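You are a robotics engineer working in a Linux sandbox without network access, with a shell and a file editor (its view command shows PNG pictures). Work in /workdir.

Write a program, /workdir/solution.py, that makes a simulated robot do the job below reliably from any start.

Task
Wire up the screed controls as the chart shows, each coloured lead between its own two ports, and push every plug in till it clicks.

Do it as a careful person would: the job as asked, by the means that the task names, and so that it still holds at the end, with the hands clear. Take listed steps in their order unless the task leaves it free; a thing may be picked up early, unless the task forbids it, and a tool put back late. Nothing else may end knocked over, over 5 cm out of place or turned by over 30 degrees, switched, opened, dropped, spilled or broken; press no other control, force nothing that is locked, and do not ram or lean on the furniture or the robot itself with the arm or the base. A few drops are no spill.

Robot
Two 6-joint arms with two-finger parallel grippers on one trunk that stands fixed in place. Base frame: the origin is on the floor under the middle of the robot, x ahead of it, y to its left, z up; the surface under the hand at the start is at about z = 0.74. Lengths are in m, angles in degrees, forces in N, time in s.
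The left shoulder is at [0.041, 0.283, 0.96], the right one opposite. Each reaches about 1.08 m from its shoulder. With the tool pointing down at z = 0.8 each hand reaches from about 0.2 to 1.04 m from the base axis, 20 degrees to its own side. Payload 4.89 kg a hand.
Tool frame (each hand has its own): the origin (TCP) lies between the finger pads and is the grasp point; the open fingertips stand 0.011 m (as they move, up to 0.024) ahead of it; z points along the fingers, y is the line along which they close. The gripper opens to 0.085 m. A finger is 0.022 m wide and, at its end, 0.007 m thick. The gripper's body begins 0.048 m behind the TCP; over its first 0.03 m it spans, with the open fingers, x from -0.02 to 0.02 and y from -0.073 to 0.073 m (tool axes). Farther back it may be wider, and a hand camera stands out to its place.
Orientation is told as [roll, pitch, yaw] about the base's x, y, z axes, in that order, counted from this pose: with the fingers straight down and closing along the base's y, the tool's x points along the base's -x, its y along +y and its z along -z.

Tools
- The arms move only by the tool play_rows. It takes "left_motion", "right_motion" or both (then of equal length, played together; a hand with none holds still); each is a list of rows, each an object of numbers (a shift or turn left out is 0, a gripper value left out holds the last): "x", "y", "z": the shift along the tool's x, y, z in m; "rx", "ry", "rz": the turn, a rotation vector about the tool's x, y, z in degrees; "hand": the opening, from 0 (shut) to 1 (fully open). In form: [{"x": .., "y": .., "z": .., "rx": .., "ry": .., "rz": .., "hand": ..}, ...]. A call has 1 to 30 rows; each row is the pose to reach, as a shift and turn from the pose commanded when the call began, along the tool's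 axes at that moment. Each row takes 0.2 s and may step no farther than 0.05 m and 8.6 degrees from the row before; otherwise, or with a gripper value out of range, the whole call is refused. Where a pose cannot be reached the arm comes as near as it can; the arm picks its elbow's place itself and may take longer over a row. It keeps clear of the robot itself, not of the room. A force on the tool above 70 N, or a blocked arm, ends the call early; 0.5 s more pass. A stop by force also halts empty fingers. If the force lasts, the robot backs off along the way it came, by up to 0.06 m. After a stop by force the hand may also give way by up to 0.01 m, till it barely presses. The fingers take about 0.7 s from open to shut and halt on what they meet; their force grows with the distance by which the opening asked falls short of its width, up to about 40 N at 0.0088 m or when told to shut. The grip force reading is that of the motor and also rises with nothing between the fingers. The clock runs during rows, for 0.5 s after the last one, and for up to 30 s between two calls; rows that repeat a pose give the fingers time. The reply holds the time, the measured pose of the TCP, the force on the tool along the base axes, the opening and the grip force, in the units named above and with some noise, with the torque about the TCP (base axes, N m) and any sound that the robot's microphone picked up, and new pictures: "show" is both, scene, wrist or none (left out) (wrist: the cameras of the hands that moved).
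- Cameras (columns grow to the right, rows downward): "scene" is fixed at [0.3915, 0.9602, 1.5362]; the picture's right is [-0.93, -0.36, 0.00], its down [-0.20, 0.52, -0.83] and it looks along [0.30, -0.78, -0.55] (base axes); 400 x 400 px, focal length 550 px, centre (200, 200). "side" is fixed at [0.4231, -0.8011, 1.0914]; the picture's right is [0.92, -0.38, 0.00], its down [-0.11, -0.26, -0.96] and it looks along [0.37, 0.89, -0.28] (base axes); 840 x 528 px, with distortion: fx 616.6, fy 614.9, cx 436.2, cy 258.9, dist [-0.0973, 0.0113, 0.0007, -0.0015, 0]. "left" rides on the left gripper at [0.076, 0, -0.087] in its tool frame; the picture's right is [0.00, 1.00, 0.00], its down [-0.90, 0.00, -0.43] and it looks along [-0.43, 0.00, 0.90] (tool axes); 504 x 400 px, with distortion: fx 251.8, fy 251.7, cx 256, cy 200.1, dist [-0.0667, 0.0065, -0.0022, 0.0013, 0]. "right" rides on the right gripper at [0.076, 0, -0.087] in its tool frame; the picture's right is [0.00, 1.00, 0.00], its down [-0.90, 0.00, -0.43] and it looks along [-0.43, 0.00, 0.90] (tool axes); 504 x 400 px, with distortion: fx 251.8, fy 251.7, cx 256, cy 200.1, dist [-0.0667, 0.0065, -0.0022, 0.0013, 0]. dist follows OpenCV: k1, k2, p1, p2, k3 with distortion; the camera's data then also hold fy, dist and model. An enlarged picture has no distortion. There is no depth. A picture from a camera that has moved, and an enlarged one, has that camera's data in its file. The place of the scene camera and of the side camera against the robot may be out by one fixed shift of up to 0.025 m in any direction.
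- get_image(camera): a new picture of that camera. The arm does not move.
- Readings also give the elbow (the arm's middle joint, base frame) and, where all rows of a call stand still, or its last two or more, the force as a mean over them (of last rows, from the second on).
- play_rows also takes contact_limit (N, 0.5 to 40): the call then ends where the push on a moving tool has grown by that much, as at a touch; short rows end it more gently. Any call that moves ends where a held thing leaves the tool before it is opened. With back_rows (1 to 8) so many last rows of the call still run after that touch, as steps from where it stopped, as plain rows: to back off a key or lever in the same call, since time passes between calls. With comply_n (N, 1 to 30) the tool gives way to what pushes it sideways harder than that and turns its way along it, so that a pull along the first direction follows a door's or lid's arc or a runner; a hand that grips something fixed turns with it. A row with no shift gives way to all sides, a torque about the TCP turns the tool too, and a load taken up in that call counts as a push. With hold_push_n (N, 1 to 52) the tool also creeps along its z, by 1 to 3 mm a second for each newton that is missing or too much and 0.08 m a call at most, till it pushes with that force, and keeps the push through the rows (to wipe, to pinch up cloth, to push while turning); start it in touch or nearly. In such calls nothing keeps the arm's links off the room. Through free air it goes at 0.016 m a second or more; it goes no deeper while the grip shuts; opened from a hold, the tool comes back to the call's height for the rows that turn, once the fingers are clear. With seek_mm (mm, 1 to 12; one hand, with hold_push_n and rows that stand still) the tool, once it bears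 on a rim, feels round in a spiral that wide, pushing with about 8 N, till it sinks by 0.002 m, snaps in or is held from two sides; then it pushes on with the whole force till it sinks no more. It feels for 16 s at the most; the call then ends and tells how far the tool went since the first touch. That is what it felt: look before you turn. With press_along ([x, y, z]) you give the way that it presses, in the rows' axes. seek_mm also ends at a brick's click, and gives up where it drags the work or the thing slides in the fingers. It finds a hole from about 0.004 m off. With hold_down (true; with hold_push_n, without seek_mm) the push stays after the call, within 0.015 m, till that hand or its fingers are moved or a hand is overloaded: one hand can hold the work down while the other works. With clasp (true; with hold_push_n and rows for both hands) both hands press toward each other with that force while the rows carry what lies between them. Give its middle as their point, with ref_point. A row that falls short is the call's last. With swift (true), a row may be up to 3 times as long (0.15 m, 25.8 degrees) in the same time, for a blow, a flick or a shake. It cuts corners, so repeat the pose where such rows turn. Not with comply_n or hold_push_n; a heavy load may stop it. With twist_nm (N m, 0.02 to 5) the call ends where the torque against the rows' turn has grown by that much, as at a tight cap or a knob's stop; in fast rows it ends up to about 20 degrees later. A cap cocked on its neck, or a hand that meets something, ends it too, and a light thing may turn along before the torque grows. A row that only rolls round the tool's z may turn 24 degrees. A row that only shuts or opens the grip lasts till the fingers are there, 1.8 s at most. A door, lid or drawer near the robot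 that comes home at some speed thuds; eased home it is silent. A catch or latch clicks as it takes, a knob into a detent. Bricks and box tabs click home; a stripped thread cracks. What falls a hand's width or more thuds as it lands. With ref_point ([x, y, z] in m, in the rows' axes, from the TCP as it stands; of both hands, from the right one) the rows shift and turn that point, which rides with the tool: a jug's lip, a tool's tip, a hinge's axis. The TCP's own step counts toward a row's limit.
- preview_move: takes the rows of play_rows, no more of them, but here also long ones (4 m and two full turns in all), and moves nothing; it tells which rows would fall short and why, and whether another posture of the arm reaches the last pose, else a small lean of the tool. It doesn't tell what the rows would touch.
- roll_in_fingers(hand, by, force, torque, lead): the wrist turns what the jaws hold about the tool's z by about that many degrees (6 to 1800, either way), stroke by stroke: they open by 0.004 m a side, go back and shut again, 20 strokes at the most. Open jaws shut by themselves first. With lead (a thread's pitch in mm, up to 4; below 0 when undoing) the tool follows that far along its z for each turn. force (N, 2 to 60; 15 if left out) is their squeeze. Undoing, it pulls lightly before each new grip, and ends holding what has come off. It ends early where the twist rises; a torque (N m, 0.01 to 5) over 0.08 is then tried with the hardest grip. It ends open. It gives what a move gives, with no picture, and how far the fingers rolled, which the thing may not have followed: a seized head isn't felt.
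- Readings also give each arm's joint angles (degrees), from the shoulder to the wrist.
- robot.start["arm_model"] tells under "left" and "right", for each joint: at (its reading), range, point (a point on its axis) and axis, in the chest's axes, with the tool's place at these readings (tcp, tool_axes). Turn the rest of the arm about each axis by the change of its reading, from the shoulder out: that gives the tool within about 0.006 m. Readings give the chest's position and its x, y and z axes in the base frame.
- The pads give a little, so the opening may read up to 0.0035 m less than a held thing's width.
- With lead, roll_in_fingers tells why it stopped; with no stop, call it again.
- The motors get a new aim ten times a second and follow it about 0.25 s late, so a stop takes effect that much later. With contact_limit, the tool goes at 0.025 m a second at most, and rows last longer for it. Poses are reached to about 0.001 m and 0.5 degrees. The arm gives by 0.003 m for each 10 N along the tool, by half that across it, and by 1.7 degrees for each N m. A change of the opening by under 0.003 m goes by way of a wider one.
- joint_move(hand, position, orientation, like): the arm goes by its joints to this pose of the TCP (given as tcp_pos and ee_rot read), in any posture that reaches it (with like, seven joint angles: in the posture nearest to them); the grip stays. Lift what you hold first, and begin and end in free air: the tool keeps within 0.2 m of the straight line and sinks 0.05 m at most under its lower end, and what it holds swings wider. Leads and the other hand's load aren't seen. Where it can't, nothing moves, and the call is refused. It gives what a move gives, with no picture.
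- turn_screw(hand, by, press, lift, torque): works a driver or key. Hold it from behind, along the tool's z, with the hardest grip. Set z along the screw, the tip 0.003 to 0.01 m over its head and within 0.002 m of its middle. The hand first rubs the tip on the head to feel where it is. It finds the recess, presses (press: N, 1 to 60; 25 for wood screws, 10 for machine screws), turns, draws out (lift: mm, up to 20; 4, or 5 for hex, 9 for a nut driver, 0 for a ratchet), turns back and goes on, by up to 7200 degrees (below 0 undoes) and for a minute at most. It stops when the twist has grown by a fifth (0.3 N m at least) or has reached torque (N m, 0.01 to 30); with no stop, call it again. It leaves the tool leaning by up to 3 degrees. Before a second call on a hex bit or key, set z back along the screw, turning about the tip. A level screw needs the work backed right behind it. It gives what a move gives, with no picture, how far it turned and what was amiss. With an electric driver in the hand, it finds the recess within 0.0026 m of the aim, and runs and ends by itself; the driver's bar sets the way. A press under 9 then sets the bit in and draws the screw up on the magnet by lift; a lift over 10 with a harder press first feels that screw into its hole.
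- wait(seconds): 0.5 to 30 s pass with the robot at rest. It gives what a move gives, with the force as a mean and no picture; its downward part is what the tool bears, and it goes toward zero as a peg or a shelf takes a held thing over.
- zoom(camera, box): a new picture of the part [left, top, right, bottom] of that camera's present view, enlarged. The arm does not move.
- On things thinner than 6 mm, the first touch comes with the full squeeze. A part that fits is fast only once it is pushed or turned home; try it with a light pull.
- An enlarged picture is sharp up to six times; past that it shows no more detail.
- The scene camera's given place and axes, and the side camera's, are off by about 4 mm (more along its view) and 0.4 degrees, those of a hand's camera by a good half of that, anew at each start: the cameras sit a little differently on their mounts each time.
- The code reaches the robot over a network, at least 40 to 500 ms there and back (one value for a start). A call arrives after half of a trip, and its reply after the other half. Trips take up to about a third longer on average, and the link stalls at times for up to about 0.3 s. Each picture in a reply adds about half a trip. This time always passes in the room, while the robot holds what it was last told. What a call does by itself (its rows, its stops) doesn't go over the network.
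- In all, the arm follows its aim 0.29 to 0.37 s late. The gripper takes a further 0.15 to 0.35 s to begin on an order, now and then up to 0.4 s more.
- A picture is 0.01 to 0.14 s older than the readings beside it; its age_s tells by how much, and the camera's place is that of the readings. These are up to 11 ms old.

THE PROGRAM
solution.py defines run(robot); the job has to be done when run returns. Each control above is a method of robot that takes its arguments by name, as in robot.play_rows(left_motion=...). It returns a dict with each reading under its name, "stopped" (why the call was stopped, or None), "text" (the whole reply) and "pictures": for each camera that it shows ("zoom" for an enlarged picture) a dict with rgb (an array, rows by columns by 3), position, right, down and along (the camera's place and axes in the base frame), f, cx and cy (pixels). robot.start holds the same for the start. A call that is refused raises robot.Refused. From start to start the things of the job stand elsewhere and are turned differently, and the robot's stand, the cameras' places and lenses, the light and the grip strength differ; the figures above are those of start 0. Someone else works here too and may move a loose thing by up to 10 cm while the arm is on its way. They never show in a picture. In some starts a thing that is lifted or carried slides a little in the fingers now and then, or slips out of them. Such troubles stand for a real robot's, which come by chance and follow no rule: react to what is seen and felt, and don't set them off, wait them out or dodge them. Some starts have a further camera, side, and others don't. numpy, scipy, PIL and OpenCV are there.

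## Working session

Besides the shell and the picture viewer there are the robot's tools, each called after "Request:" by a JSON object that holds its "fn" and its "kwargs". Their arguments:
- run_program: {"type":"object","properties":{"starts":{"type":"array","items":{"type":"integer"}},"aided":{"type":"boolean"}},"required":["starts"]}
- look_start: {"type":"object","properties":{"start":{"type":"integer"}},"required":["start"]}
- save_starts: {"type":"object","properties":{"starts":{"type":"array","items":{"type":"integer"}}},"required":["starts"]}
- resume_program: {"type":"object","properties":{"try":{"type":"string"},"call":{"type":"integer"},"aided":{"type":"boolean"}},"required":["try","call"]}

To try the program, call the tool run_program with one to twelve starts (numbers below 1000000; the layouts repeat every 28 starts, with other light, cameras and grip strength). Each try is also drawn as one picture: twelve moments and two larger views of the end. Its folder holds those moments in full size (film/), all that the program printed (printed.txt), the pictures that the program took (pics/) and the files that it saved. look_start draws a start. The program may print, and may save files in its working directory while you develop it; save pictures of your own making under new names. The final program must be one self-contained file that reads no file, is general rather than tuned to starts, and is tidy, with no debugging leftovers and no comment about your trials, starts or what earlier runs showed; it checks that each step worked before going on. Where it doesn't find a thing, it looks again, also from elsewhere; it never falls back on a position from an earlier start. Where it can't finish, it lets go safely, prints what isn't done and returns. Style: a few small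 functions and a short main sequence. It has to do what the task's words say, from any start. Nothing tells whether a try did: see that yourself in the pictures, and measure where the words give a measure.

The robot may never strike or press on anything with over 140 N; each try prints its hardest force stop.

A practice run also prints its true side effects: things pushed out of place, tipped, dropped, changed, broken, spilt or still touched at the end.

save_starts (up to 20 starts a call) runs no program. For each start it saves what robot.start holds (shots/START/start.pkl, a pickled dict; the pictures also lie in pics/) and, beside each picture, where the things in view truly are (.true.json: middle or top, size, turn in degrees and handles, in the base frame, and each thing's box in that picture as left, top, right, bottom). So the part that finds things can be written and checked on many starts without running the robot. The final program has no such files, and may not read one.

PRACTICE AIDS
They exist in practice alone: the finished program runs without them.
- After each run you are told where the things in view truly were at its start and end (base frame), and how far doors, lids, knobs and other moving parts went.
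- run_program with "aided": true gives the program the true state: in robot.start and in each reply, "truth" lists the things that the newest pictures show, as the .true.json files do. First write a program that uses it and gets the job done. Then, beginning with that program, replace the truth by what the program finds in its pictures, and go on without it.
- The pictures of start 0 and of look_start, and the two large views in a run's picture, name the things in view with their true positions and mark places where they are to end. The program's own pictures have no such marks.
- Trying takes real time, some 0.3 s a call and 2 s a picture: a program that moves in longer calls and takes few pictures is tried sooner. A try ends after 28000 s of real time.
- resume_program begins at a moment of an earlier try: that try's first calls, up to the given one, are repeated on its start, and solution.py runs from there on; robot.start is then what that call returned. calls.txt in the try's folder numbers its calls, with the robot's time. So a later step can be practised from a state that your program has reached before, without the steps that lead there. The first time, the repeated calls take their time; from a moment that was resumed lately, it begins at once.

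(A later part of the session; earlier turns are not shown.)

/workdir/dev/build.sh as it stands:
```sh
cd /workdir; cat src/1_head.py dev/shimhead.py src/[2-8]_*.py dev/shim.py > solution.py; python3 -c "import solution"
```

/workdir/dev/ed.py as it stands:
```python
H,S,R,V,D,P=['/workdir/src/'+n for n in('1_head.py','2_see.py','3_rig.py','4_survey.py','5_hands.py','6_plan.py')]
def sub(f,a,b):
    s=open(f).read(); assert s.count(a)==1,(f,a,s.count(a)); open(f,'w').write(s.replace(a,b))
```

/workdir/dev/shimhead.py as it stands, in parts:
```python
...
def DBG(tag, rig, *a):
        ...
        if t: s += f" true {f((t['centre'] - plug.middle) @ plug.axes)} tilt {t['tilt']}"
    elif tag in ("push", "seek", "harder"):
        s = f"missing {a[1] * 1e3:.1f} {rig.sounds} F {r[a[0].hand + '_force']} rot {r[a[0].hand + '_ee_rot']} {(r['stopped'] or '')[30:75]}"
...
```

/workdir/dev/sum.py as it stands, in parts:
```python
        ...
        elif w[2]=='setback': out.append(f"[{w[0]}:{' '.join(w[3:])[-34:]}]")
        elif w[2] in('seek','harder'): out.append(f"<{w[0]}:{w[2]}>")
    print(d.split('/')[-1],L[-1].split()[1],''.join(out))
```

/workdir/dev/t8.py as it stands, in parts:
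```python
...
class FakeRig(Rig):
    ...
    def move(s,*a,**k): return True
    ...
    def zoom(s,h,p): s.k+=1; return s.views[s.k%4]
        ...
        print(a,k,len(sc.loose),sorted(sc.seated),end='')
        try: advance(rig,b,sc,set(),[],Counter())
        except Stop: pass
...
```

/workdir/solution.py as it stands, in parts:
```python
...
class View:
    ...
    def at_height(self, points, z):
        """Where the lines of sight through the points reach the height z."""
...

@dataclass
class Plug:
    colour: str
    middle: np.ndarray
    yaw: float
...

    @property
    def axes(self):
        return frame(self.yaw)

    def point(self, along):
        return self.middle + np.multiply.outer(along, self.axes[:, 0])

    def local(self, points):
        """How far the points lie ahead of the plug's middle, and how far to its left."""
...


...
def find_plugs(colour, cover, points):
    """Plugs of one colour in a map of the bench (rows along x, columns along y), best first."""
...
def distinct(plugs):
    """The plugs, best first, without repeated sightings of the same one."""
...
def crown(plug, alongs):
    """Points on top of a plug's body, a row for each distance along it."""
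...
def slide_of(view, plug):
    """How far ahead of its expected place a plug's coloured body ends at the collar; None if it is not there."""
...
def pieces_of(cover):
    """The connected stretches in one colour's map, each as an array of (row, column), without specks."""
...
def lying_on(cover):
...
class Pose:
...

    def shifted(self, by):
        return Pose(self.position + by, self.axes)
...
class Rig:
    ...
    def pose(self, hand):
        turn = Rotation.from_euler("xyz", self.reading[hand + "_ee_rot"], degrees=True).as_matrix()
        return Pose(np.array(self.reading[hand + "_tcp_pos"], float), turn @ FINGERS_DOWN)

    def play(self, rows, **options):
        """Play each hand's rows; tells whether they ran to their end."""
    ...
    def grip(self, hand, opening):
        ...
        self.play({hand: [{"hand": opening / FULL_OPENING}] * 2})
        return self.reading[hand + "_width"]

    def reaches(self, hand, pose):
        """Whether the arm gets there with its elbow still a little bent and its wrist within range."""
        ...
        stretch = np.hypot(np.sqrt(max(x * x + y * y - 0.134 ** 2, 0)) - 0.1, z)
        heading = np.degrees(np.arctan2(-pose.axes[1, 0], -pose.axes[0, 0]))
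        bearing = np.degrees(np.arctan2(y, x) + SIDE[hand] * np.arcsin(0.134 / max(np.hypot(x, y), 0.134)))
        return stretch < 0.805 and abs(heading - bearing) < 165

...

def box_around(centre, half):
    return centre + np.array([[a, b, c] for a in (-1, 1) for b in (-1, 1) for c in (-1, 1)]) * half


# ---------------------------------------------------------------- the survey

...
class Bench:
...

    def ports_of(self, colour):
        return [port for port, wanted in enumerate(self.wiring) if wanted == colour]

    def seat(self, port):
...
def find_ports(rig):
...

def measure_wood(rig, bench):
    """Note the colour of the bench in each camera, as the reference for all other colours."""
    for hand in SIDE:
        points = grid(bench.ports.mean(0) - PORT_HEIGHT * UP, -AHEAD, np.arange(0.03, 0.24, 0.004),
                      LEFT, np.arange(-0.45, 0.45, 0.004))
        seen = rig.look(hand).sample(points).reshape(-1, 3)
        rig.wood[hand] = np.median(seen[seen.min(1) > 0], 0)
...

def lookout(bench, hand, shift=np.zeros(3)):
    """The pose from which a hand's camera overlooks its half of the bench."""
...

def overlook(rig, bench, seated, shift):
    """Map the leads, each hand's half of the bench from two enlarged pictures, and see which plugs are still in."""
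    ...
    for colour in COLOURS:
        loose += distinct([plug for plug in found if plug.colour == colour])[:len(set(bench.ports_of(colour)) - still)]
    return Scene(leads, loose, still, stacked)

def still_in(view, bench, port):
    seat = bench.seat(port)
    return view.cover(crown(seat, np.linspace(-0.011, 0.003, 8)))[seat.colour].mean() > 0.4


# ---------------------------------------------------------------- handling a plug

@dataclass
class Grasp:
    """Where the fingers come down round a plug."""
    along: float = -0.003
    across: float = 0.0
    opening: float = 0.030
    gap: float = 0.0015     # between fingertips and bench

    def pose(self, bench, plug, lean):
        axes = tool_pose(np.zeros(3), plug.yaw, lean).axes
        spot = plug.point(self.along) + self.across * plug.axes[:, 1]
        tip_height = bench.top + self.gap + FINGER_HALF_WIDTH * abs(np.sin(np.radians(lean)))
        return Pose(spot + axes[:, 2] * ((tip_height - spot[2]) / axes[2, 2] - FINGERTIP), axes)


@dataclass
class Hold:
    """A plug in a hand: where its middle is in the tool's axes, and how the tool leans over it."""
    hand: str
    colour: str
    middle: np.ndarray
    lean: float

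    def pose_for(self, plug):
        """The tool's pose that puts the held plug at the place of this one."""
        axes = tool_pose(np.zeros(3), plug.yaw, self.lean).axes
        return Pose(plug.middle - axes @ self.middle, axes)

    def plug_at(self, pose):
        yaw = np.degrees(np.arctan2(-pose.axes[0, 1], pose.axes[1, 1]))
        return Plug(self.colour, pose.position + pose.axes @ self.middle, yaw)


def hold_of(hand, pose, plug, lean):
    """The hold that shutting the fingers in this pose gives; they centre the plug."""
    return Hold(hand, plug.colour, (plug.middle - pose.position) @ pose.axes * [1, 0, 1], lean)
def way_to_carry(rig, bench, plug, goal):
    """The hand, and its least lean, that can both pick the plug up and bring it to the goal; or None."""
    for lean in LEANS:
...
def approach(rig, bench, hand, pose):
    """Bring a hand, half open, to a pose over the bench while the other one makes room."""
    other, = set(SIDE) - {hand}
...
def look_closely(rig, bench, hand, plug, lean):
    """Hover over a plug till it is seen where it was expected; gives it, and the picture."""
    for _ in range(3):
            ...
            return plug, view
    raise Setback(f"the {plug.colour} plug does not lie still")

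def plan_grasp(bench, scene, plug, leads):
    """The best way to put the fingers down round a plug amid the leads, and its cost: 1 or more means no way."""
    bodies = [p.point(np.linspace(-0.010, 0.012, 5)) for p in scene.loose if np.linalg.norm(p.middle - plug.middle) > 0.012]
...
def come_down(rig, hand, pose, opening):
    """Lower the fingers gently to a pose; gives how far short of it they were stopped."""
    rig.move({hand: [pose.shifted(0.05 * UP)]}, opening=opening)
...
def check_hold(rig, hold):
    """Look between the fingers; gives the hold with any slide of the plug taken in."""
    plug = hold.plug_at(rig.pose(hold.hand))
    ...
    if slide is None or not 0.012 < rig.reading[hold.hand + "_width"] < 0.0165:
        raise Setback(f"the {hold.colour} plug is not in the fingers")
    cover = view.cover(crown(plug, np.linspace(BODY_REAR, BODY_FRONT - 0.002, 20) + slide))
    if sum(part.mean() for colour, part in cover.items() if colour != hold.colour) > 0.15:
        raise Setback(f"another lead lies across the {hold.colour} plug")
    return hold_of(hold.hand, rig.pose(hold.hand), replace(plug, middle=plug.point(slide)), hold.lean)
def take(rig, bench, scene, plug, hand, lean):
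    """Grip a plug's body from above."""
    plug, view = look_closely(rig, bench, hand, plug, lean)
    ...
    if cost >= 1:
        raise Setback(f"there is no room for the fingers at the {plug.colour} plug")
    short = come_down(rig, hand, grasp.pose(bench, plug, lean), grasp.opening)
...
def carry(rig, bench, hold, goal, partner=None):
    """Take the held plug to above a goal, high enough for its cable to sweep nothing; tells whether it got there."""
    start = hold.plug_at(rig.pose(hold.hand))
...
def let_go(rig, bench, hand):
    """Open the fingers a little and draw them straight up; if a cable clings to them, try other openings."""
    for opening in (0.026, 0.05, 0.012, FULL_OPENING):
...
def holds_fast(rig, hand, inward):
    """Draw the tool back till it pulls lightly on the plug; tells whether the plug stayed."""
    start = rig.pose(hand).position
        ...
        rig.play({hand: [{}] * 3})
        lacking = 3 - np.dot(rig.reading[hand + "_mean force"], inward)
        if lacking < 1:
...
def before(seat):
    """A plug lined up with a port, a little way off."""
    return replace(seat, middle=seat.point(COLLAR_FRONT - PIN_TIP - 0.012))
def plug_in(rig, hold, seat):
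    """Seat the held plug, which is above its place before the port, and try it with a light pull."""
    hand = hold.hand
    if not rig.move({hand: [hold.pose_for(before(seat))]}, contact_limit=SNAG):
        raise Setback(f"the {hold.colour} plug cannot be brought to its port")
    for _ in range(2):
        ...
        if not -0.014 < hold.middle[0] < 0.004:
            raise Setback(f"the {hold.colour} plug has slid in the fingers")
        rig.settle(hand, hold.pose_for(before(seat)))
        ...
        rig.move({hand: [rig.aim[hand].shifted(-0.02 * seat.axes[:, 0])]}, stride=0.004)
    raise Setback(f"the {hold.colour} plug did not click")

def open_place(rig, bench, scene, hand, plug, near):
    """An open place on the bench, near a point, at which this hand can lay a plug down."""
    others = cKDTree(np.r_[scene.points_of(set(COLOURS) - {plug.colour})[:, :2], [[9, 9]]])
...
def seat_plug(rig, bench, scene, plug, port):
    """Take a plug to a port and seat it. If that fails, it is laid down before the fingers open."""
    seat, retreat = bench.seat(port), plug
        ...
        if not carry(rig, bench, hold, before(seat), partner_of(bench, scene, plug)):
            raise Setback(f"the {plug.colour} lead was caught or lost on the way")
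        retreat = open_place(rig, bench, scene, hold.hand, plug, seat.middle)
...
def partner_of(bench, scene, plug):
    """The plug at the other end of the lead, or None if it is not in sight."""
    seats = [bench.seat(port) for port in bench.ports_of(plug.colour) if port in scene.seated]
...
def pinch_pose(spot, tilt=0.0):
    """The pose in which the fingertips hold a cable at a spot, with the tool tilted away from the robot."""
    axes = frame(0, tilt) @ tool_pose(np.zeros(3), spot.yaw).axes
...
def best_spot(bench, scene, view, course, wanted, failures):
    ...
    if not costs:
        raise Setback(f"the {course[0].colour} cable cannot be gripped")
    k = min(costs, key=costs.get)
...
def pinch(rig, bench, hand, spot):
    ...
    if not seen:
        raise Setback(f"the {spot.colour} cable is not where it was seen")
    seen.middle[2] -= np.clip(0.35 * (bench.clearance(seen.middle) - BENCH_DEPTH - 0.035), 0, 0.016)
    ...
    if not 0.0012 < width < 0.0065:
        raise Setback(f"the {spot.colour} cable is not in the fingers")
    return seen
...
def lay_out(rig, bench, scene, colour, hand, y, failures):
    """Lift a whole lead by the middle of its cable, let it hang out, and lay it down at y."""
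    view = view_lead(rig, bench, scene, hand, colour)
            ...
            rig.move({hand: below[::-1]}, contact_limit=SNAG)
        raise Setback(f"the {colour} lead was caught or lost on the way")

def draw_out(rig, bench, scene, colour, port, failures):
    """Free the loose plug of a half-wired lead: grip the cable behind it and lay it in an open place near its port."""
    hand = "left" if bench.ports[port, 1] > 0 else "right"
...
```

```bash
cd /workdir && cp -r src dev/src_v3 && cat > src/1_head.py <<'E'
"""Wire up the screed controls as the chart shows.

The hand cameras find the ten ports and read the chart. Then the bench is looked over
before every step. A step either seats one plug (grip it, push it in till it clicks, try
it with a light pull) or lifts a whole lead by its middle and lays it out elsewhere, so
that no loose lead is ever trapped under a finished one.
"""
import re
from collections import Counter
from dataclasses import dataclass, field, replace
from itertools import combinations

import cv2
import numpy as np
from scipy import ndimage
from scipy.optimize import least_squares
from scipy.spatial import cKDTree
from scipy.spatial.transform import Rotation

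# The robot. Lengths are in m, angles in degrees, forces in N.
SIDE = {"left": 1, "right": -1}
AHEAD, LEFT, UP = np.eye(3)
FINGERS_DOWN = np.diag([-1.0, 1.0, -1.0])
FULL_OPENING = 0.085
EMPTY = 0.0012              # shut fingers read less than this
FINGERTIP = 0.024           # ahead of the TCP, with the fingers nearly shut
FINGER_HALF_WIDTH = 0.011

# The parts. Along a plug, lengths count from its middle toward its pin.
PORT_COUNT = 10
PORT_HEIGHT = 0.036         # above the bench
BENCH_DEPTH = 0.30          # in front of the ports
LOOP_DEPTH = 0.205          # how far a lead with both plugs in reaches over the bench
EASY_SPAN = 0.28            # plugs up to this far apart do not drag each other
HALF_GAP = 0.038            # half the distance between the plugs of a relaxed lead
CABLE_LENGTH, CABLE_RADIUS, PLUG_RADIUS = 0.365, 0.0022, 0.0075
PLUG_TAIL, BODY_REAR, BODY_FRONT, COLLAR_FRONT, PIN_TIP = -0.025, -0.013, 0.0075, 0.015, 0.025
# Hue and saturation of each lead, measured against the wood of the bench.
COLOURS = {"red": (30, 0.34), "yellow": (84, 0.29), "blue": (-103, 0.37),
           "green": (-177, 0.16), "purple": (-78, 0.28)}
# Hue of each lead as the chart draws it, measured against its paper.
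INKS = {"red": 0, "yellow": 50, "green": 140, "blue": 220, "purple": 275}

# The way of working.
MAP_STEP, CABLE_STEP = 0.001, 0.005
HOVER = 0.075               # height of a close look above the grasp
LOW, HIGH = 0.055, 0.13     # least and greatest lift of a carried plug
LEANS = (0, 5, 10, 15)      # a forward lean lengthens the reach
HANG, TILT = 0.28, 30       # height and outward tilt at which a whole lead is carried
ARC_HEIGHT = 0.235          # a lead lifted by its middle leaves the bench by this height,
ARC = ((0, 0), (0.08, 0.17), (0.19, 0.34), (0.32, 0.51), (0.51, 0.68), (0.81, 0.85), (1, 1))  # on this curve
TOUCH, SNAG = 3.5, 5        # forces at which the hand has met something, or a lead is caught
PATIENCE = 14               # steps without a newly seated plug before giving up


class Setback(Exception):
    """A step did not work; the hand lets go and the bench is looked over again."""


def frame(yaw, pitch=0.0):
    """Columns: ahead, left and up for a heading and a nose-up pitch."""
    return Rotation.from_euler("yz", [-pitch, yaw], degrees=True).as_matrix()


def grid(origin, first, firsts, second, seconds):
    """Points origin + a * first + b * second, with a down the rows and b along them."""
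    return origin + firsts[:, None, None] * first + seconds[None, :, None] * second


def square(middle, half):
    """The points of a level map round a point."""
    steps = np.arange(-half, half, MAP_STEP)
    return grid(middle, AHEAD, steps, LEFT, steps)


def box_around(centre, half):
    return centre + np.array([[a, b, c] for a in (-1, 1) for b in (-1, 1) for c in (-1, 1)]) * half


def turn_between(yaw, other):
    return (other - yaw + 180) % 360 - 180


def distance_to(point, points):
    """Level distance from a point to the nearest of some points."""
    return np.linalg.norm((np.reshape(points, (-1, 3)) - point)[:, :2], axis=1).min(initial=9.0)
E
python3 - <<'E'
import sys; sys.path.insert(0,'dev')
from ed import *
sub(R,'''

def box_around(centre, half):
    return centre + np.array([[a, b, c] for a in (-1, 1) for b in (-1, 1) for c in (-1, 1)]) * half
''','')
sub(R,'''    def shifted(self, by):''','''    @property
    def heading(self):
        return np.degrees(np.arctan2(-self.axes[0, 1], self.axes[1, 1]))

    def shifted(self, by):''')
sub(R,'''        heading = np.degrees(np.arctan2(-pose.axes[1, 0], -pose.axes[0, 0]))
''','')
sub(R,'abs(heading - bearing)','abs(pose.heading - bearing)')
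sub(R,'''    def play(self, rows''','''    def width(self, hand):
        return self.reading[hand + "_width"]

    def play(self, rows''')
sub(R,'''        return self.reading[hand + "_width"]

    def reaches''','''        return self.width(hand)

    def reaches''')
sub(S,'''class Plug:
''','''class Plug:
    """A plug, or a spot of its cable, with the heading of its pin."""
''')
sub(V,'''    def ports_of(self, colour):
        return [port for port, wanted in enumerate(self.wiring) if wanted == colour]
''','''    def ports_of(self, colour, but=()):
        return [port for port, wanted in enumerate(self.wiring) if wanted == colour and port not in but]

    def home_of(self, colour):
        """The y midway between a lead's ports."""
        return self.ports[self.ports_of(colour), 1].mean()
''')
sub(V,'[:len(set(bench.ports_of(colour)) - still)]','[:len(bench.ports_of(colour, but=still))]')
E
cat > src/5_hands.py <<'E'


# ---------------------------------------------------------------- the fingers over the bench

def approach(rig, bench, hand, pose):
    """Bring a hand, half open, to a pose over the bench while the other one makes room."""
    other, = set(SIDE) - {hand}
    midway = tool_pose((rig.aim[hand].position + pose.position) / 2, (rig.aim[hand].heading + pose.heading) / 2)
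    aside = lookout(bench, other, np.array([-0.11, SIDE[other] * 0.17, 0]))
    if not rig.move({hand: [midway, pose], other: [aside]}, opening=0.05):
        raise Setback(f"the {hand} hand is held back")


def come_down(rig, hand, pose, opening):
    """Lower the fingers gently to a pose; gives how far short of it they were stopped."""
    rig.move({hand: [pose.shifted(0.05 * UP)]}, opening=opening)
    rig.settle(hand, pose.shifted(0.05 * UP))
    if not rig.move({hand: [pose]}, stride=0.01, contact_limit=TOUCH):
        return rig.pose(hand).position[2] - pose.position[2]
    rig.settle(hand, pose)
    return 0.0


def let_go(rig, bench, hand):
    """Open the fingers a little and draw them straight up; if a cable clings to them, try other openings."""
    clear = bench.top + 0.15
    if rig.pose(hand).position[2] > clear and rig.width(hand) > 0.02:
        return
    for opening in (0.026, 0.05, 0.012, FULL_OPENING):
        rig.aim[hand] = start = rig.pose(hand)
        rig.grip(hand, opening)
        if rig.move({hand: [start.at_height(max(start.position[2], clear + 0.005))]}, stride=0.02, contact_limit=SNAG):
            return
        rig.move({hand: [start]}, stride=0.02, contact_limit=SNAG)


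def open_place(rig, bench, scene, hand, colour, near):
    """An open place on the bench, near a point, at which this hand can lay a plug down."""
    others = cKDTree(np.r_[scene.points_of(set(COLOURS) - {colour})[:, :2], [[9, 9]]])
    raised = [bench.seat(port).point(np.arange(-0.12, 0, 0.01)) for port in scene.seated]

    def cost(place):
        room = others.query(place.point(np.linspace(-0.05, 0.025, 6))[:, :2])[0].min()
        return (distance_to(near, place.middle) - 8 * min(room, 0.03) - 8 * min(distance_to(place.middle, raised), 0.04)
                + (not rig.reaches(hand, Grasp().pose(bench, place, 0))))

    return min((bench.place(colour, near[1] + y, clearance) for y in np.arange(-0.2, 0.21, 0.01)
                for clearance in (0.09, 0.12, 0.15, 0.18)), key=cost)


def plugs_near(bench, view, colour, middle, reach):
    """The plugs of a colour that a picture shows round a point, best first; there is at least one."""
    points = square(middle, reach)
    seen = find_plugs(colour, view.cover(points)[colour] * (bench.clearance(points) > 0.002), points)
    if not seen:
        raise Setback(f"no {colour} plug is where it was seen")
    return seen


# ---------------------------------------------------------------- picking up a plug

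@dataclass
class Grasp:
    """Where the fingers come down round a plug."""
    along: float = -0.003
    across: float = 0.0
    opening: float = 0.030
    gap: float = 0.0015     # between fingertips and bench

    def pose(self, bench, plug, lean):
        axes = tool_pose(np.zeros(3), plug.yaw, lean).axes
        spot = plug.point(self.along) + self.across * plug.axes[:, 1]
        tip_height = bench.top + self.gap + FINGER_HALF_WIDTH * abs(np.sin(np.radians(lean)))
        return Pose(spot + axes[:, 2] * ((tip_height - spot[2]) / axes[2, 2] - FINGERTIP), axes)


@dataclass
class Hold:
    """A plug in a hand: where its middle is in the tool's axes, and how the tool leans over it."""
    hand: str
    colour: str
    middle: np.ndarray
    lean: float

    def pose_for(self, plug):
        """The tool's pose that puts the held plug at the place of this one."""
        axes = tool_pose(np.zeros(3), plug.yaw, self.lean).axes
        return Pose(plug.middle - axes @ self.middle, axes)

    def plug_at(self, pose):
        return Plug(self.colour, pose.position + pose.axes @ self.middle, pose.heading)


def hold_of(hand, pose, plug, lean):
    """The hold that shutting the fingers in this pose gives; they centre the plug."""
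    return Hold(hand, plug.colour, (plug.middle - pose.position) @ pose.axes * [1, 0, 1], lean)


def way_to_carry(rig, bench, plug, goal):
    """The hand, and its least lean, that can both pick the plug up and bring it to the goal; or None."""
    for lean in LEANS:
        for hand in sorted(SIDE, key=lambda h: -SIDE[h] * (plug.middle[1] + goal.middle[1])):
            pose = Grasp().pose(bench, plug, lean)
            end = hold_of(hand, pose, plug, lean).pose_for(goal).shifted(0.008 * goal.axes[:, 0])
            if rig.reaches(hand, pose.shifted(HOVER * UP)) and rig.reaches(hand, end):
                return hand, lean
    return None


def look_closely(rig, bench, hand, plug, lean):
    """Hover over a plug till it is seen where it was expected; gives it, and the picture."""
    for _ in range(3):
        approach(rig, bench, hand, Grasp().pose(bench, plug, lean).shifted(HOVER * UP))
        expected, view = plug, rig.zoom(hand, box_around(plug.middle, [0.05, 0.05, 0]))
        plug = min(plugs_near(bench, view, plug.colour, plug.middle, 0.05),
                   key=lambda seen: distance_to(seen.middle, expected.middle) - 0.05 * seen.score)
        if distance_to(plug.middle, expected.middle) < 0.012 and abs(turn_between(expected.yaw, plug.yaw)) < 20:
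            return plug, view
    raise Setback(f"the {plug.colour} plug does not lie still")


def plan_grasp(bench, scene, plug, leads):
    """The best way to put the fingers down round a plug amid the leads, and its cost: 1 or more means no way."""
    far_off = [np.full((1, 3), 9.0)]
    bodies = [p.point(np.linspace(-0.010, 0.012, 5)) for p in scene.loose if distance_to(p.middle, plug.middle) > 0.012]
    bodies = plug.local(np.concatenate(bodies + far_off))
    raised = plug.local(np.concatenate([bench.seat(port).point(np.linspace(-0.035, 0.012, 8)) for port in scene.seated] + far_off))
    along, across = plug.local(leads[plug.colour])
    own_cable = leads[plug.colour][(abs(across) > 0.0105) | (along > 0.018)]
    cables = plug.local(np.concatenate([own_cable] + [lead for colour, lead in leads.items() if colour != plug.colour]))
    lying_across = np.sum((abs(cables[1]) < 0.005) & (cables[0] > BODY_REAR) & (cables[0] < BODY_FRONT + 0.003))

    def cost(g):
        def room(things, thickness):
            outside = [abs(things[0] - g.along) - FINGER_HALF_WIDTH, abs(things[1] - g.across) - g.opening / 2 - thickness]
            return np.hypot(*np.maximum(outside, 0))

        corners = [plug.point(g.along + a) + (g.across + b * (g.opening / 2 + 0.028)) * plug.axes[:, 1]
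                   for a in (-0.013, 0.013) for b in (-1, 1)]
        swept = np.sum(room(cables, 0.007) < 0.0015)
        return (abs(g.along + 0.003) * 15 + abs(g.across) * 15 + (0.030 - g.opening) * 12 + lying_across / 25
                + (swept / 12 if g.gap < 0.004 else 0.4 + swept / 1000)
                + 250 * max(0, PLUG_RADIUS - room(bodies, 0.007).min())
                + 40 * max(0, PLUG_RADIUS - room(bodies, 0.014).min())
                + 500 * max(0, PLUG_RADIUS + 0.002 - room(raised, 0.016).min())
                + 500 * max(0, 0.002 - bench.clearance(np.array(corners)).min()))

    best = min((Grasp(along, k * (opening - 0.019) / 2, opening, gap) for along in (-0.003, -0.007, -0.011)
                for opening in (0.030, 0.025, 0.021) for k in (0, -1, 1) for gap in (0.0015, 0.005)), key=cost)
    return best, cost(best)


def check_hold(rig, hold):
    """Look between the fingers; gives the hold with any slide of the plug taken in."""
    plug = hold.plug_at(rig.pose(hold.hand))
    view = rig.zoom(hold.hand, box_around(plug.middle, [0.028, 0.02, 0.005]))
    slide = slide_of(view, plug)
    DBG("hold", rig, hold, slide)
    if slide is None or not 0.012 < rig.width(hold.hand) < 0.0165:
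        raise Setback(f"the {hold.colour} plug is not in the fingers")
    cover = view.cover(crown(plug, np.linspace(BODY_REAR, BODY_FRONT - 0.002, 20) + slide))
    if sum(part.mean() for colour, part in cover.items() if colour != hold.colour) > 0.15:
        raise Setback(f"another lead lies across the {hold.colour} plug")
    return hold_of(hold.hand, rig.pose(hold.hand), replace(plug, middle=plug.point(slide)), hold.lean)


def take(rig, bench, scene, plug, hand, lean):
    """Grip a plug's body from above."""
    plug, view = look_closely(rig, bench, hand, plug, lean)
    points = square(plug.middle - 0.004 * UP, 0.04)
    leads = {colour: points[(part > 0.5) & (bench.clearance(points) > 0.002)] for colour, part in view.cover(points).items()}
    grasp, cost = plan_grasp(bench, scene, plug, leads)
    DBG("grasp", rig, plug, grasp, cost)
    if cost >= 1 or come_down(rig, hand, grasp.pose(bench, plug, lean), grasp.opening) + grasp.gap > 0.0058:
        raise Setback(f"there is no room for the fingers at the {plug.colour} plug")
    hold = hold_of(hand, rig.pose(hand), plug, lean)
    rig.grip(hand, 0)
    return check_hold(rig, hold)


def carry(rig, bench, hold, goal, partner=None):
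    """Take the held plug to above a goal, high enough for its cable to sweep nothing; tells whether it got there."""
    start = hold.plug_at(rig.pose(hold.hand))
    clear = start.middle - max(0, 0.033 - bench.clearance(start.middle)) * frame(bench.yaw)[:, 0]
    course = [replace(start, middle=clear + 0.005 * UP)]
    for share in np.linspace(0, 1, 5):
        middle = clear + share * (goal.middle - clear)
        slack = max(0, EASY_SPAN ** 2 - distance_to(middle, partner.middle) ** 2) ** 0.5 if partner else 0
        middle[2] = bench.top + PLUG_RADIUS + np.clip(slack * (share < 1), LOW, HIGH)
        course.append(Plug(hold.colour, middle, start.yaw + share * turn_between(start.yaw, goal.yaw)))
    return rig.move({hold.hand: [hold.pose_for(plug) for plug in course]}, contact_limit=SNAG)


def put_down(rig, bench, hold, place):
    """Lay the held plug on the bench, as near to a place as its cable lets it go."""
    carry(rig, bench, hold, place)
    above = hold.plug_at(rig.pose(hold.hand))
    below = replace(above, middle=np.r_[above.middle[:2], bench.top + PLUG_RADIUS + 0.0005])
    rig.move({hold.hand: [hold.pose_for(below)]}, stride=0.01, contact_limit=TOUCH)


# ---------------------------------------------------------------- seating a plug

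def before(seat):
    """A plug lined up with a port, a little way off."""
    return replace(seat, middle=seat.point(COLLAR_FRONT - PIN_TIP - 0.012))


def clicked(rig):
    return [sound for sound in rig.sounds if sound in ("snap", "click", "pop")][-1:] in (["snap"], ["click"])


def short_of(rig, hold, seat):
    """How much deeper the held plug has to go."""
    return -seat.local(hold.plug_at(rig.pose(hold.hand)).middle)[0]


def insert(rig, hold, seat):
    """Push the pin into its port, feeling for the hole if need be; tells whether it went in."""
    hand, inward = hold.hand, seat.axes[:, 0]
    rig.settle(hand, hold.pose_for(before(seat)))
    rig.sounds.clear()
    rig.move({hand: [hold.pose_for(seat).shifted(0.007 * inward)]}, stride=0.002, contact_limit=17)
    DBG("push", rig, hold, short_of(rig, hold, seat))
    if not clicked(rig) and short_of(rig, hold, seat) > 0.004:
        rig.play({hand: [{}] * 3}, hold_push_n=20, seek_mm=8, press_along=(inward @ rig.aim[hand].axes).tolist())
        DBG("seek", rig, hold, short_of(rig, hold, seat))
    return clicked(rig) or short_of(rig, check_hold(rig, hold), seat) < 0.006


def press_home(rig, hold, seat):
    """Let the inserted plug line itself up, grip it anew and push it right in; tells whether it has clicked."""
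    hand = hold.hand
    for force in (17, 26):
        rig.aim[hand] = rig.pose(hand)
        rig.grip(hand, 0.022)
        if rig.grip(hand, 0) < 0.012:
            return False
        rig.move({hand: [rig.aim[hand].shifted(0.014 * seat.axes[:, 0])]}, stride=0.002, contact_limit=force)
        DBG("press", rig, hold, short_of(rig, hold, seat))
        if clicked(rig):
            return True
    return False


def holds_fast(rig, hand, inward):
    """Draw the tool back till it pulls lightly on the plug; tells whether the plug stayed."""
    start = rig.pose(hand).position
    for _ in range(4):
        rig.play({hand: [{}] * 3})
        lacking = 3 - np.dot(rig.reading[hand + "_mean force"], inward)
        if lacking < 1:
            break
        rig.move({hand: [rig.aim[hand].shifted(-min(lacking / 3500, 0.006) * inward)]}, stride=0.003)
    DBG("ease", rig, hand, lacking, (start - rig.pose(hand).position) @ inward)
    return (start - rig.pose(hand).position) @ inward < 0.002 and clicked(rig)


def plug_in(rig, hold, seat):
    """Seat the held plug, which is above its place before the port, and try it with a light pull."""
    hand, inward = hold.hand, seat.axes[:, 0]
    if not rig.move({hand: [hold.pose_for(before(seat))]}, contact_limit=SNAG):
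        raise Setback(f"the {hold.colour} plug cannot be brought to its port")
    for _ in range(2):
        hold = check_hold(rig, hold)
        if not -0.014 < hold.middle[0] < 0.004:
            raise Setback(f"the {hold.colour} plug has slid in the fingers")
        if insert(rig, hold, seat) and press_home(rig, hold, seat) and holds_fast(rig, hand, inward):
            return
        rig.aim[hand] = rig.pose(hand)
        rig.move({hand: [rig.aim[hand].shifted(-0.02 * inward)]}, stride=0.004)
    raise Setback(f"the {hold.colour} plug did not click")


def partner_of(bench, scene, plug):
    """The plug at the other end of the lead, or None if it is not in sight."""
    seats = [bench.seat(port) for port in bench.ports_of(plug.colour) if port in scene.seated]
    return next((other for other in seats + scene.plugs_of(plug.colour) if other is not plug), None)


def seat_plug(rig, bench, scene, plug, port):
    """Take a plug to a port and seat it. If that fails, it is laid down before the fingers open."""
    seat, retreat = bench.seat(port), plug
    hold = take(rig, bench, scene, plug, *way_to_carry(rig, bench, plug, seat))
    try:
        if not carry(rig, bench, hold, before(seat), partner_of(bench, scene, plug)):
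            raise Setback(f"the {plug.colour} lead was caught or lost on the way")
        retreat = open_place(rig, bench, scene, hold.hand, plug.colour, seat.middle)
        plug_in(rig, hold, seat)
    except Setback:
        if rig.width(hold.hand) > EMPTY:
            put_down(rig, bench, hold, retreat)
        raise


# ---------------------------------------------------------------- moving a lead by its cable

def pinch_pose(spot, tilt=0.0):
    """The pose in which the fingertips hold a cable at a spot, with the tool tilted away from the robot."""
    axes = frame(0, tilt) @ tool_pose(np.zeros(3), spot.yaw).axes
    return Pose(spot.middle - (FINGERTIP - CABLE_RADIUS) * axes[:, 2], axes)


def view_lead(rig, bench, scene, hand, colour):
    """A picture of one whole lead from above, with what hangs over the bench's edge; and its middle."""
    points = scene.leads[colour]
    points = np.r_[points, points[bench.clearance(points) > BENCH_DEPTH - 0.01] - 0.1 * AHEAD]
    middle, half = (points.max(0) + points.min(0)) / 2, np.ptp(points, axis=0) / 2
    approach(rig, bench, hand, tool_pose(bench.place(colour, middle[1], 0.25, height=0.25).middle, 90 * SIDE[hand]))
    return rig.zoom(hand, box_around(middle, half + [0.03, 0.04, 0])), middle


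def best_spot(bench, scene, progress, view, course, wanted):
    """The spot with the most room for the fingers near a wanted length along a cable's course; and its length."""
    raised = [bench.seat(port).point(np.linspace(-0.04, 0, 5)) for port in scene.seated]
    costs = {k: clutter_at(view, spot) + 1000 * abs(k * CABLE_STEP - wanted) + 60 * progress.tries_at(spot)
             for k, spot in enumerate(course)
             if k >= 3 and 0.045 < bench.clearance(spot.middle) < BENCH_DEPTH + 0.1 and distance_to(spot.middle, raised) > 0.036}
    if not costs:
        raise Setback(f"the {course[0].colour} cable cannot be gripped")
    k = min(costs, key=costs.get)
    DBG("spot", None, course[0].colour, len(course), k, round(costs[k]), course[k].middle.round(3), round(course[k].yaw))
    progress.tried.append(course[k].middle)
    return course[k], k * CABLE_STEP


def pinch(rig, bench, hand, spot):
    """Grip a cable at a spot, either way round; gives the spot with the tool's heading."""
    yaw = turn_between(180 * (abs(turn_between(30 * SIDE[hand], spot.yaw)) > 90), spot.yaw)
    spot = Plug(spot.colour, np.r_[spot.middle[:2], bench.top + CABLE_RADIUS], yaw)
    approach(rig, bench, hand, pinch_pose(spot).shifted(HOVER * UP))
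    seen = find_cable(rig.zoom(hand, box_around(spot.middle, [0.05, 0.05, 0])), spot)
    if not seen:
        raise Setback(f"the {spot.colour} cable is not where it was seen")
    sag = np.clip(0.35 * (bench.clearance(seen.middle) - BENCH_DEPTH - 0.035), 0, 0.016)
    come_down(rig, hand, pinch_pose(seen).shifted(-sag * UP), 0.022)
    width = rig.grip(hand, 0)
    DBG("pinch", rig, hand, ((seen.middle - spot.middle) * 1e3).round(1), round(seen.yaw - spot.yaw), rig.reading[hand + "_tcp_pos"][2], width)
    if not EMPTY < width < 0.0065:
        raise Setback(f"the {spot.colour} cable is not in the fingers")
    return seen


def swing(low, ahead):
    """Poses, from the bench up, that swing a gripped lead about its plugs till it hangs a level shift ahead."""
    shift = np.r_[ahead[:2], ARC_HEIGHT]
    return [pinch_pose(replace(low, middle=low.middle + shift * [on, on, up]), TILT * up) for on, up in ARC]


def landing(bench, colour, y, yaw):
    """The poses, from above down, that lay a hanging lead out at y with its plugs toward the boxes."""
    low = bench.place(colour, y, BENCH_DEPTH - 0.003, height=CABLE_RADIUS + 0.003)
    return swing(replace(low, yaw=bench.yaw + np.copysign(90, yaw)), 0.215 * low.axes[:, 0])[::-1]


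def lay_out(rig, bench, scene, progress, colour, hand, y):
    """Lift a whole lead by the middle of its cable, let it hang out, and lay it down at y."""
    view, middle = view_lead(rig, bench, scene, hand, colour)
    plugs = plugs_near(bench, view, colour, middle, 0.22)[:2]
    course = max((follow_cable(view, plug) for plug in plugs), key=len)
    spot, length = best_spot(bench, scene, progress, view, course, CABLE_LENGTH / 2)
    spot, feet = pinch(rig, bench, hand, spot), np.mean([plug.middle for plug in plugs], 0)
    rise = swing(spot, bench.place(colour, feet[1], max(bench.clearance(feet), 0.13)).middle - spot.middle)
    fall = landing(bench, colour, y, spot.yaw)
    hang = bench.top + FINGERTIP + HANG + min(abs(length - CABLE_LENGTH / 2), 0.1)
    rig.move({hand: rise + [rise[-1].at_height(hang), fall[0].at_height(hang)] + fall}, contact_limit=SNAG)
    DBG("laid", rig, rig.reading["stopped"], rig.width(hand), rig.reading[hand + "_tcp_pos"])
    here = rig.pose(hand).position
    if np.linalg.norm(here - fall[-1].position) > 0.015:
        below = [pose for pose in landing(bench, colour, here[1], spot.yaw) if pose.position[2] < here[2]]
        if below and rig.width(hand) > EMPTY:
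            rig.move({hand: below}, contact_limit=SNAG)
        raise Setback(f"the {colour} lead was caught or lost on the way")


def draw_out(rig, bench, scene, progress, colour, port):
    """Free the loose plug of a half-wired lead: grip the cable behind it and lay it in an open place near its port."""
    seated, = [bench.seat(other) for other in bench.ports_of(colour, but=[port])]
    plugs = [plug for plug in scene.plugs_of(colour) if plug.score > 0.75]
    hand = "left" if bench.ports[port, 1] + (plugs + [seated])[0].middle[1] > 0 else "right"
    view, _ = view_lead(rig, bench, scene, hand, colour)
    course = follow_cable(view, plugs[0]) if plugs else [
        replace(spot, yaw=turn_between(180, spot.yaw)) for spot in reversed(follow_cable(view, seated))]
    spot, length = best_spot(bench, scene, progress, view, course, 0.015)
    held, hanging = pinch(rig, bench, hand, spot), (min(length, 0.1) + 0.075) * UP
    place = open_place(rig, bench, scene, hand, colour, bench.seat(port).point(-0.1))
    turned = replace(held, yaw=np.clip(held.yaw + turn_between(spot.yaw, place.yaw), -120, 120))
    path = [(held, spot.point(-0.03) + 0.03 * UP), (held, spot.point(-0.04) + hanging), (turned, place.point(-0.03) + hanging)]
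    rig.move({hand: [pinch_pose(replace(way, middle=middle)) for way, middle in path]}, contact_limit=SNAG)
    rig.move({hand: [pinch_pose(replace(turned, middle=place.point(PLUG_TAIL - min(length, 0.1))))]}, contact_limit=SNAG)
E
cat > src/6_plan.py <<'E'


# ---------------------------------------------------------------- what to do next

@dataclass
class Progress:
    """The ports that have clicked, and what has been tried since the last one did."""
    clicked: set = field(default_factory=set)
    tried: list = field(default_factory=list)               # places at which a grip was tried
    rearranged: Counter = field(default_factory=Counter)    # how often each lead was moved to suit its ports
    steps: int = 0

    def tries_at(self, spot):
        return sum(distance_to(spot.middle, place) < 0.012 for place in self.tried)

    def add(self, port):
        if port not in self.clicked:
            self.tried, self.rearranged, self.steps = [], Counter(), 0
        self.clicked.add(port)


def under_loop(bench, colour, points):
    """Whether some of the points lie where this lead will hang once both its plugs are in."""
    left, right = bench.ports[bench.ports_of(colour), 1]
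    return np.sum((bench.clearance(points) < LOOP_DEPTH) & (points[:, 1] < left + 0.025) & (points[:, 1] > right - 0.025)) > 40


def next_lead(bench, scene, unfinished):
    """The lead to move now, and whether it can go to its ports or must first make way for others."""
    above = {c: {upper for upper, lower in scene.stacked if lower == c} for c in unfinished}
    hinder = {c: above[c] | {o for o in unfinished - {c} if under_loop(bench, c, scene.leads[o])} for c in unfinished}

    def way_home(colour):
        return abs(scene.leads[colour][:, 1].mean() - bench.home_of(colour))

    def to_park(waiting, lying):
        """The fewest leads to move aside, uppermost first, so that all that wait can be wired."""
        ready = {c for c in waiting if not hinder[c] & lying}
        if ready or not waiting:
            return to_park(waiting - ready, lying - ready) if ready else []
        in_way = [c for c in sorted(lying) if any(c in hinder[other] for other in waiting)]
        uppermost = [c for c in in_way if all(c in above[upper] for upper in above[c] & lying)] or in_way
        return min(([c] + to_park(waiting, lying - {c}) for c in uppermost), key=lambda cs: sum(1 - way_home(c) for c in cs))

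    begun = [c for c in sorted(unfinished) if len(bench.ports_of(c, but=scene.seated)) == 1]
    ready = begun or [c for c in sorted(unfinished) if not hinder[c] & unfinished]
    return (min(ready, key=way_home), True) if ready else (to_park(unfinished, unfinished)[0], False)


def laying_place(rig, bench, scene, colour, ready):
    """The hand and the y for laying a lead out: by its own ports if it is ready, else where it hinders no other."""
    waiting = {c for c in COLOURS if bench.ports_of(c, but=scene.seated)} - {colour}
    loops = [np.linspace(*bench.ports[bench.ports_of(c), 1] + [0.01, -0.01], 10) for c in waiting]
    needed = np.concatenate([scene.points_of(waiting)[:, 1]] + loops)
    others = scene.points_of(set(COLOURS) - {colour})
    by_plugs = others[abs(bench.clearance(others) - 0.11) < 0.045, 1]
    now, home = scene.leads[colour][:, 1].mean(), bench.home_of(colour)

    def cost(y):
        room, gap = abs(abs(by_plugs - y) - HALF_GAP).min(initial=1), abs(needed - y).min(initial=1)
        in_way = 30 * max(0, 0.075 - gap) + 2 * max(0, 0.105 - gap)
        return 12 * max(0, 0.028 - room) + (abs(y - home) if ready else in_way + (abs(y - home) + abs(y - now)) / 2)

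    for y in sorted(bench.ports[:, 1].mean() + np.arange(-0.58, 0.581, 0.005), key=cost):
        for hand in sorted(SIDE, key=lambda h: -SIDE[h] * (now + y)):
            if all(rig.reaches(hand, landing(bench, colour, at, SIDE[hand])[0].shifted(0.05 * UP)) for at in (now, y)):
                return hand, y
    raise Setback(f"the {colour} lead is out of reach")


def awkwardness(rig, bench, scene, plug, port):
    """How unwise it is to take this plug to this port as its lead now lies; less than 1 is fine."""
    seat, plugs, ports = bench.seat(port), scene.plugs_of(plug.colour), bench.ports_of(plug.colour, but=scene.seated)
    if not way_to_carry(rig, bench, plug, seat):
        return np.inf
    crowding = max(plan_grasp(bench, scene, p, scene.leads)[1] + 3 * max(0, 0.8 - p.score) for p in plugs)
    if len(plugs) == 1:
        return 2.4 * min(crowding, 1.5) + len(ports) - 1
    partner = partner_of(bench, scene, plug)
    on_left = plug.middle[1] > partner.middle[1]
    twists = 3 * (on_left != (port == ports[0])) + 2 * (on_left != (seat.middle[1] > partner.middle[1]))
    buries = distance_to(partner.middle, seat.point(np.arange(-0.14, 0.03, 0.01))) < 0.03
    drags = any(upper == plug.colour and scene.plugs_of(lower) for upper, lower in scene.stacked)
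    askew = sum(abs(turn_between(bench.yaw, p.yaw)) > 70 for p in plugs)
    stretch = max(0, distance_to(partner.middle, seat.middle) - EASY_SPAN)
    return (2.4 * min(crowding, 1.5) + twists + 2 * buries + drags + askew + 30 * stretch
            + 0.1 * distance_to(plug.middle, seat.middle))


def advance(rig, bench, scene, progress):
    """Make the one move that helps most: seat a plug, lay a lead out anew, or free a plug."""
    in_sight = {c for c in COLOURS if len(scene.leads[c]) and (scene.plugs_of(c) or len(bench.ports_of(c, but=scene.seated)) == 1)}
    if not in_sight:
        raise Setback("the remaining leads are not in sight")
    colour, ready = next_lead(bench, scene, in_sight)
    ports = bench.ports_of(colour, but=scene.seated)
    moves = [(awkwardness(rig, bench, scene, plug, port) + 1.2 * progress.tries_at(plug), plug, port)
             for plug in scene.plugs_of(colour) for port in ports if ready]
    cost, plug, port = min(moves, key=lambda move: move[0], default=(np.inf, None, None))
    DBG("step", rig, scene, colour, plug, port, cost, ready, progress.rearranged[colour])
    if cost < (1 if len(ports) == 2 else 2.4) + progress.rearranged[colour]:
        progress.tried.append(plug.middle)
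        seat_plug(rig, bench, scene, plug, port)
        progress.add(port)
    elif len(ports) == 2:
        progress.rearranged[colour] += ready
        lay_out(rig, bench, scene, progress, colour, *laying_place(rig, bench, scene, colour, ready))
    else:
        progress.rearranged[colour] += 1
        draw_out(rig, bench, scene, progress, colour, ports[0])


def wire_up(rig, bench):
    """Go on step by step till a look shows all plugs in, or nothing helps; gives the ports that are done."""
    progress, seated = Progress(), set()
    while progress.steps <= PATIENCE:
        progress.steps += 1
        try:
            scene = look_over(rig, bench, progress.clicked)
            seated = scene.seated
            if len(seated) == PORT_COUNT or progress.steps > PATIENCE:
                break
            advance(rig, bench, scene, progress)
        except (Setback, rig.robot.Refused) as trouble:
            DBG("setback", rig, trouble)
            print(f"Looking again: {trouble}.")
        for hand in SIDE:
            let_go(rig, bench, hand)
    return seated


def run(robot):
    rig = Rig(robot)
    try:
        bench = survey(rig)
    except (Setback, robot.Refused) as trouble:
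        print(f"Nothing is wired: {trouble}.")
        return
    DBG("bench", rig, bench)
    seated = wire_up(rig, bench)
    missing = [f"{colour} plug in port {port + 1} from the left" for port, colour in enumerate(bench.wiring) if port not in seated]
    print("Not done: " + ", ".join(missing) + "." if missing else "All ten plugs have clicked into their ports.")
E
python3 - <<'E'
import sys; sys.path.insert(0,'dev')
from ed import *
s=open(V).read()
a=s.index('def lookout');b=s.index('@dataclass\nclass Scene')
look=s[a:b]
s=s[:a]+'''def survey(rig):
    bench = find_ports(rig)
    measure_wood(rig, bench)
    bench.wiring = find_wiring(rig, bench)
    return bench


# ---------------------------------------------------------------- looking over the bench

'''+s[b:s.index('def overlook')]+'''def still_in(view, bench, port):
    seat = bench.seat(port)
    return view.cover(crown(seat, np.linspace(-0.011, 0.003, 8)))[seat.colour].mean() > 0.4


def map_half(rig, bench, hand, clicked):
    """Map a hand's half of the bench from two enlarged pictures: the points, each colour's cover, the ports still done."""
    origin, side = bench.ports.mean(0) + (PLUG_RADIUS - PORT_HEIGHT) * UP, SIDE[hand]
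    points = grid(origin + side * 0.3 * LEFT, AHEAD, np.arange(-BENCH_DEPTH, 0, MAP_STEP), LEFT, np.arange(-0.36, 0.36, MAP_STEP))
    views = [rig.zoom(hand, box_around(origin + [-BENCH_DEPTH / 2, side * y, 0], [BENCH_DEPTH / 2 + 0.01, 0.19, 0]))
             for y in (0.12, 0.48)]
    seated = {port for port in clicked for view in views if still_in(view, bench, port)}
    free = bench.clearance(points) > 0.002
    for port in seated:
        for spot in views[0].at_height(bench.seat(port).point(np.array([-0.018, -0.008, 0.002])), origin[2]):
            free &= np.linalg.norm(points - spot, axis=-1) > 0.011
    inner, outer = (view.cover(points) for view in views)
    return points, {colour: np.maximum(inner[colour], outer[colour]) * free for colour in COLOURS}, seated


def overlook(rig, bench, clicked, shift):
    """The scene as both hands see it from above."""
    if not rig.move({hand: [lookout(bench, hand, shift)] for hand in SIDE}, opening=FULL_OPENING):
        raise Setback("a hand is held back")
    scene, found = Scene({colour: np.zeros((0, 3)) for colour in COLOURS}, [], set(), set()), []
    for hand, side in SIDE.items():
        points, cover, seated = map_half(rig, bench, hand, clicked)
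        own_half = side * (points[..., 1] - bench.ports[:, 1].mean()) > 0
        scene.seated |= seated
        scene.stacked |= lying_on(cover)
        for colour, part in cover.items():
            found += find_plugs(colour, part, points)
            for cells in (tuple(piece.T) for piece in pieces_of(part)):
                scene.leads[colour] = np.r_[scene.leads[colour], points[cells][own_half[cells] & (part[cells] > 0.5)]]
    for colour in COLOURS:
        scene.loose += distinct([plug for plug in found if plug.colour == colour])[:len(bench.ports_of(colour, but=scene.seated))]
    return scene


def look_over(rig, bench, clicked):
    """The scene now; if plugs are missing, the best of several looks from different places."""
    scenes = []
    for shift in ([0, 0, 0], [-0.04, 0.09, -0.02], [0, -0.09, 0.03]):
        scenes.append(overlook(rig, bench, clicked, np.array(shift)))
        if len(scenes[-1].loose) + len(scenes[-1].seated) == PORT_COUNT:
            break
    return max(scenes, key=lambda scene: len(scene.loose) + 2 * len(scene.seated))
'''
s=s.replace('def measure_wood',look+'def measure_wood')
s=s.replace('''as the reference for all other colours."""
    for hand in SIDE:
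        points = grid(bench.ports.mean(0) - PORT_HEIGHT * UP, -AHEAD, np.arange(0.03, 0.24, 0.004),
                      LEFT, np.arange(-0.45, 0.45, 0.004))
''','''as the reference for all other colours."""
    rig.move({hand: [lookout(bench, hand)] for hand in SIDE})
    points = grid(bench.ports.mean(0) - PORT_HEIGHT * UP, -AHEAD, np.arange(0.03, 0.24, 0.004), LEFT, np.arange(-0.45, 0.45, 0.004))
    for hand in SIDE:
''')
open(V,'w').write(s)
sub('dev/shimhead.py','("push", "seek", "harder")','("push", "seek", "press")')
sub('dev/t8.py','advance(rig,b,sc,set(),[],Counter())','advance(rig,b,sc,Progress())')
sub('dev/sum.py',"('seek','harder')","('seek',)")
open('dev/final.sh','w').write('''cd /workdir; cat src/[1-8]_*.py | grep -v "^ *DBG(" > solution.py; python3 -c "import solution"\n''')
E
sh dev/build.sh; python3 -m pyflakes solution.py 2>&1 | head; python3 dev/t8.py 014_start{23,16,19}:0,2,4,7,12 | cut -c1-130
```

```text
python3.13: No module named pyflakes
014_start23:0,2,4,7,12 0 10 []   purple 9 0.01 True [] seat_plug [9]     cpu 1.2 0.1
014_start23:0,2,4,7,12 2 8 [8, 9]   green 0 0.66 True [] seat_plug [0]     cpu 1.0 0.1
014_start23:0,2,4,7,12 4 6 [0, 1, 8, 9]   red None inf False ['g>y', 'y>g'] lay_out ['red', 'right', np.float64(-0.359967816681365
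014_start23:0,2,4,7,12 7 4 [0, 1, 6, 7, 8, 9]   yellow 2 4.2 True ['g>y', 'r>p', 'y>g'] lay_out ['yellow', 'left', np.float64(0.11
014_start23:0,2,4,7,12 12 2 [0, 1, 2, 4, 6, 7, 8, 9]   red 3 0.02 True ['r>b'] seat_plug [3]     cpu 0.9 0.1
014_start16:0,2,4,7,12 0 10 []   purple 8 1.5 True ['g>y', 'p>r'] lay_out ['purple', 'right', np.float64(-0.30938803414892535)]   
014_start16:0,2,4,7,12 2 8 [8, 9]   green 0 1.82 True ['g>y'] lay_out ['green', 'left', np.float64(0.3306119658510752)]     cpu 1.
014_start16:0,2,4,7,12 4 6 [0, 1, 8, 9]   red None inf False [] lay_out ['red', 'right', np.float64(-0.3593880341489254)]     cpu 
014_start16:0,2,4,7,12 7 4 [0, 1, 6, 7, 8, 9]   yellow 2 0.02 True ['r>p'] seat_plug [2]     cpu 0.6 0.1
014_start16:0,2,4,7,12 12 0 [0, 1, 2, 3, 4, 5, 6, 7, 8, 9]Setback('the remaining leads are not in sight')
     cpu 0.5 0.0
014_start19:0,2,4,7,12 0 10 []   purple 9 0.01 True ['g>b'] seat_plug [9]     cpu 1.2 0.1
014_start19:0,2,4,7,12 2 8 [8, 9]   green None inf False ['g>b'] lay_out ['green', 'left', np.float64(0.445341180697605)]     cpu 
014_start19:0,2,4,7,12 4 8 [8, 9]   blue 7 0.02 True ['r>p'] seat_plug [7]     cpu 1.0 0.1
014_start19:0,2,4,7,12 7 5 [2, 6, 7, 8, 9]   yellow 4 0.0 True ['r>p'] seat_plug [4]     cpu 0.7 0.0
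014_start19:0,2,4,7,12 12 1 [0, 1, 2, 4, 5, 6, 7, 8, 9]   red 3 3.6 True ['r>b', 'y>r'] draw_out ['red', 3]     cpu 0.8 0.0
```

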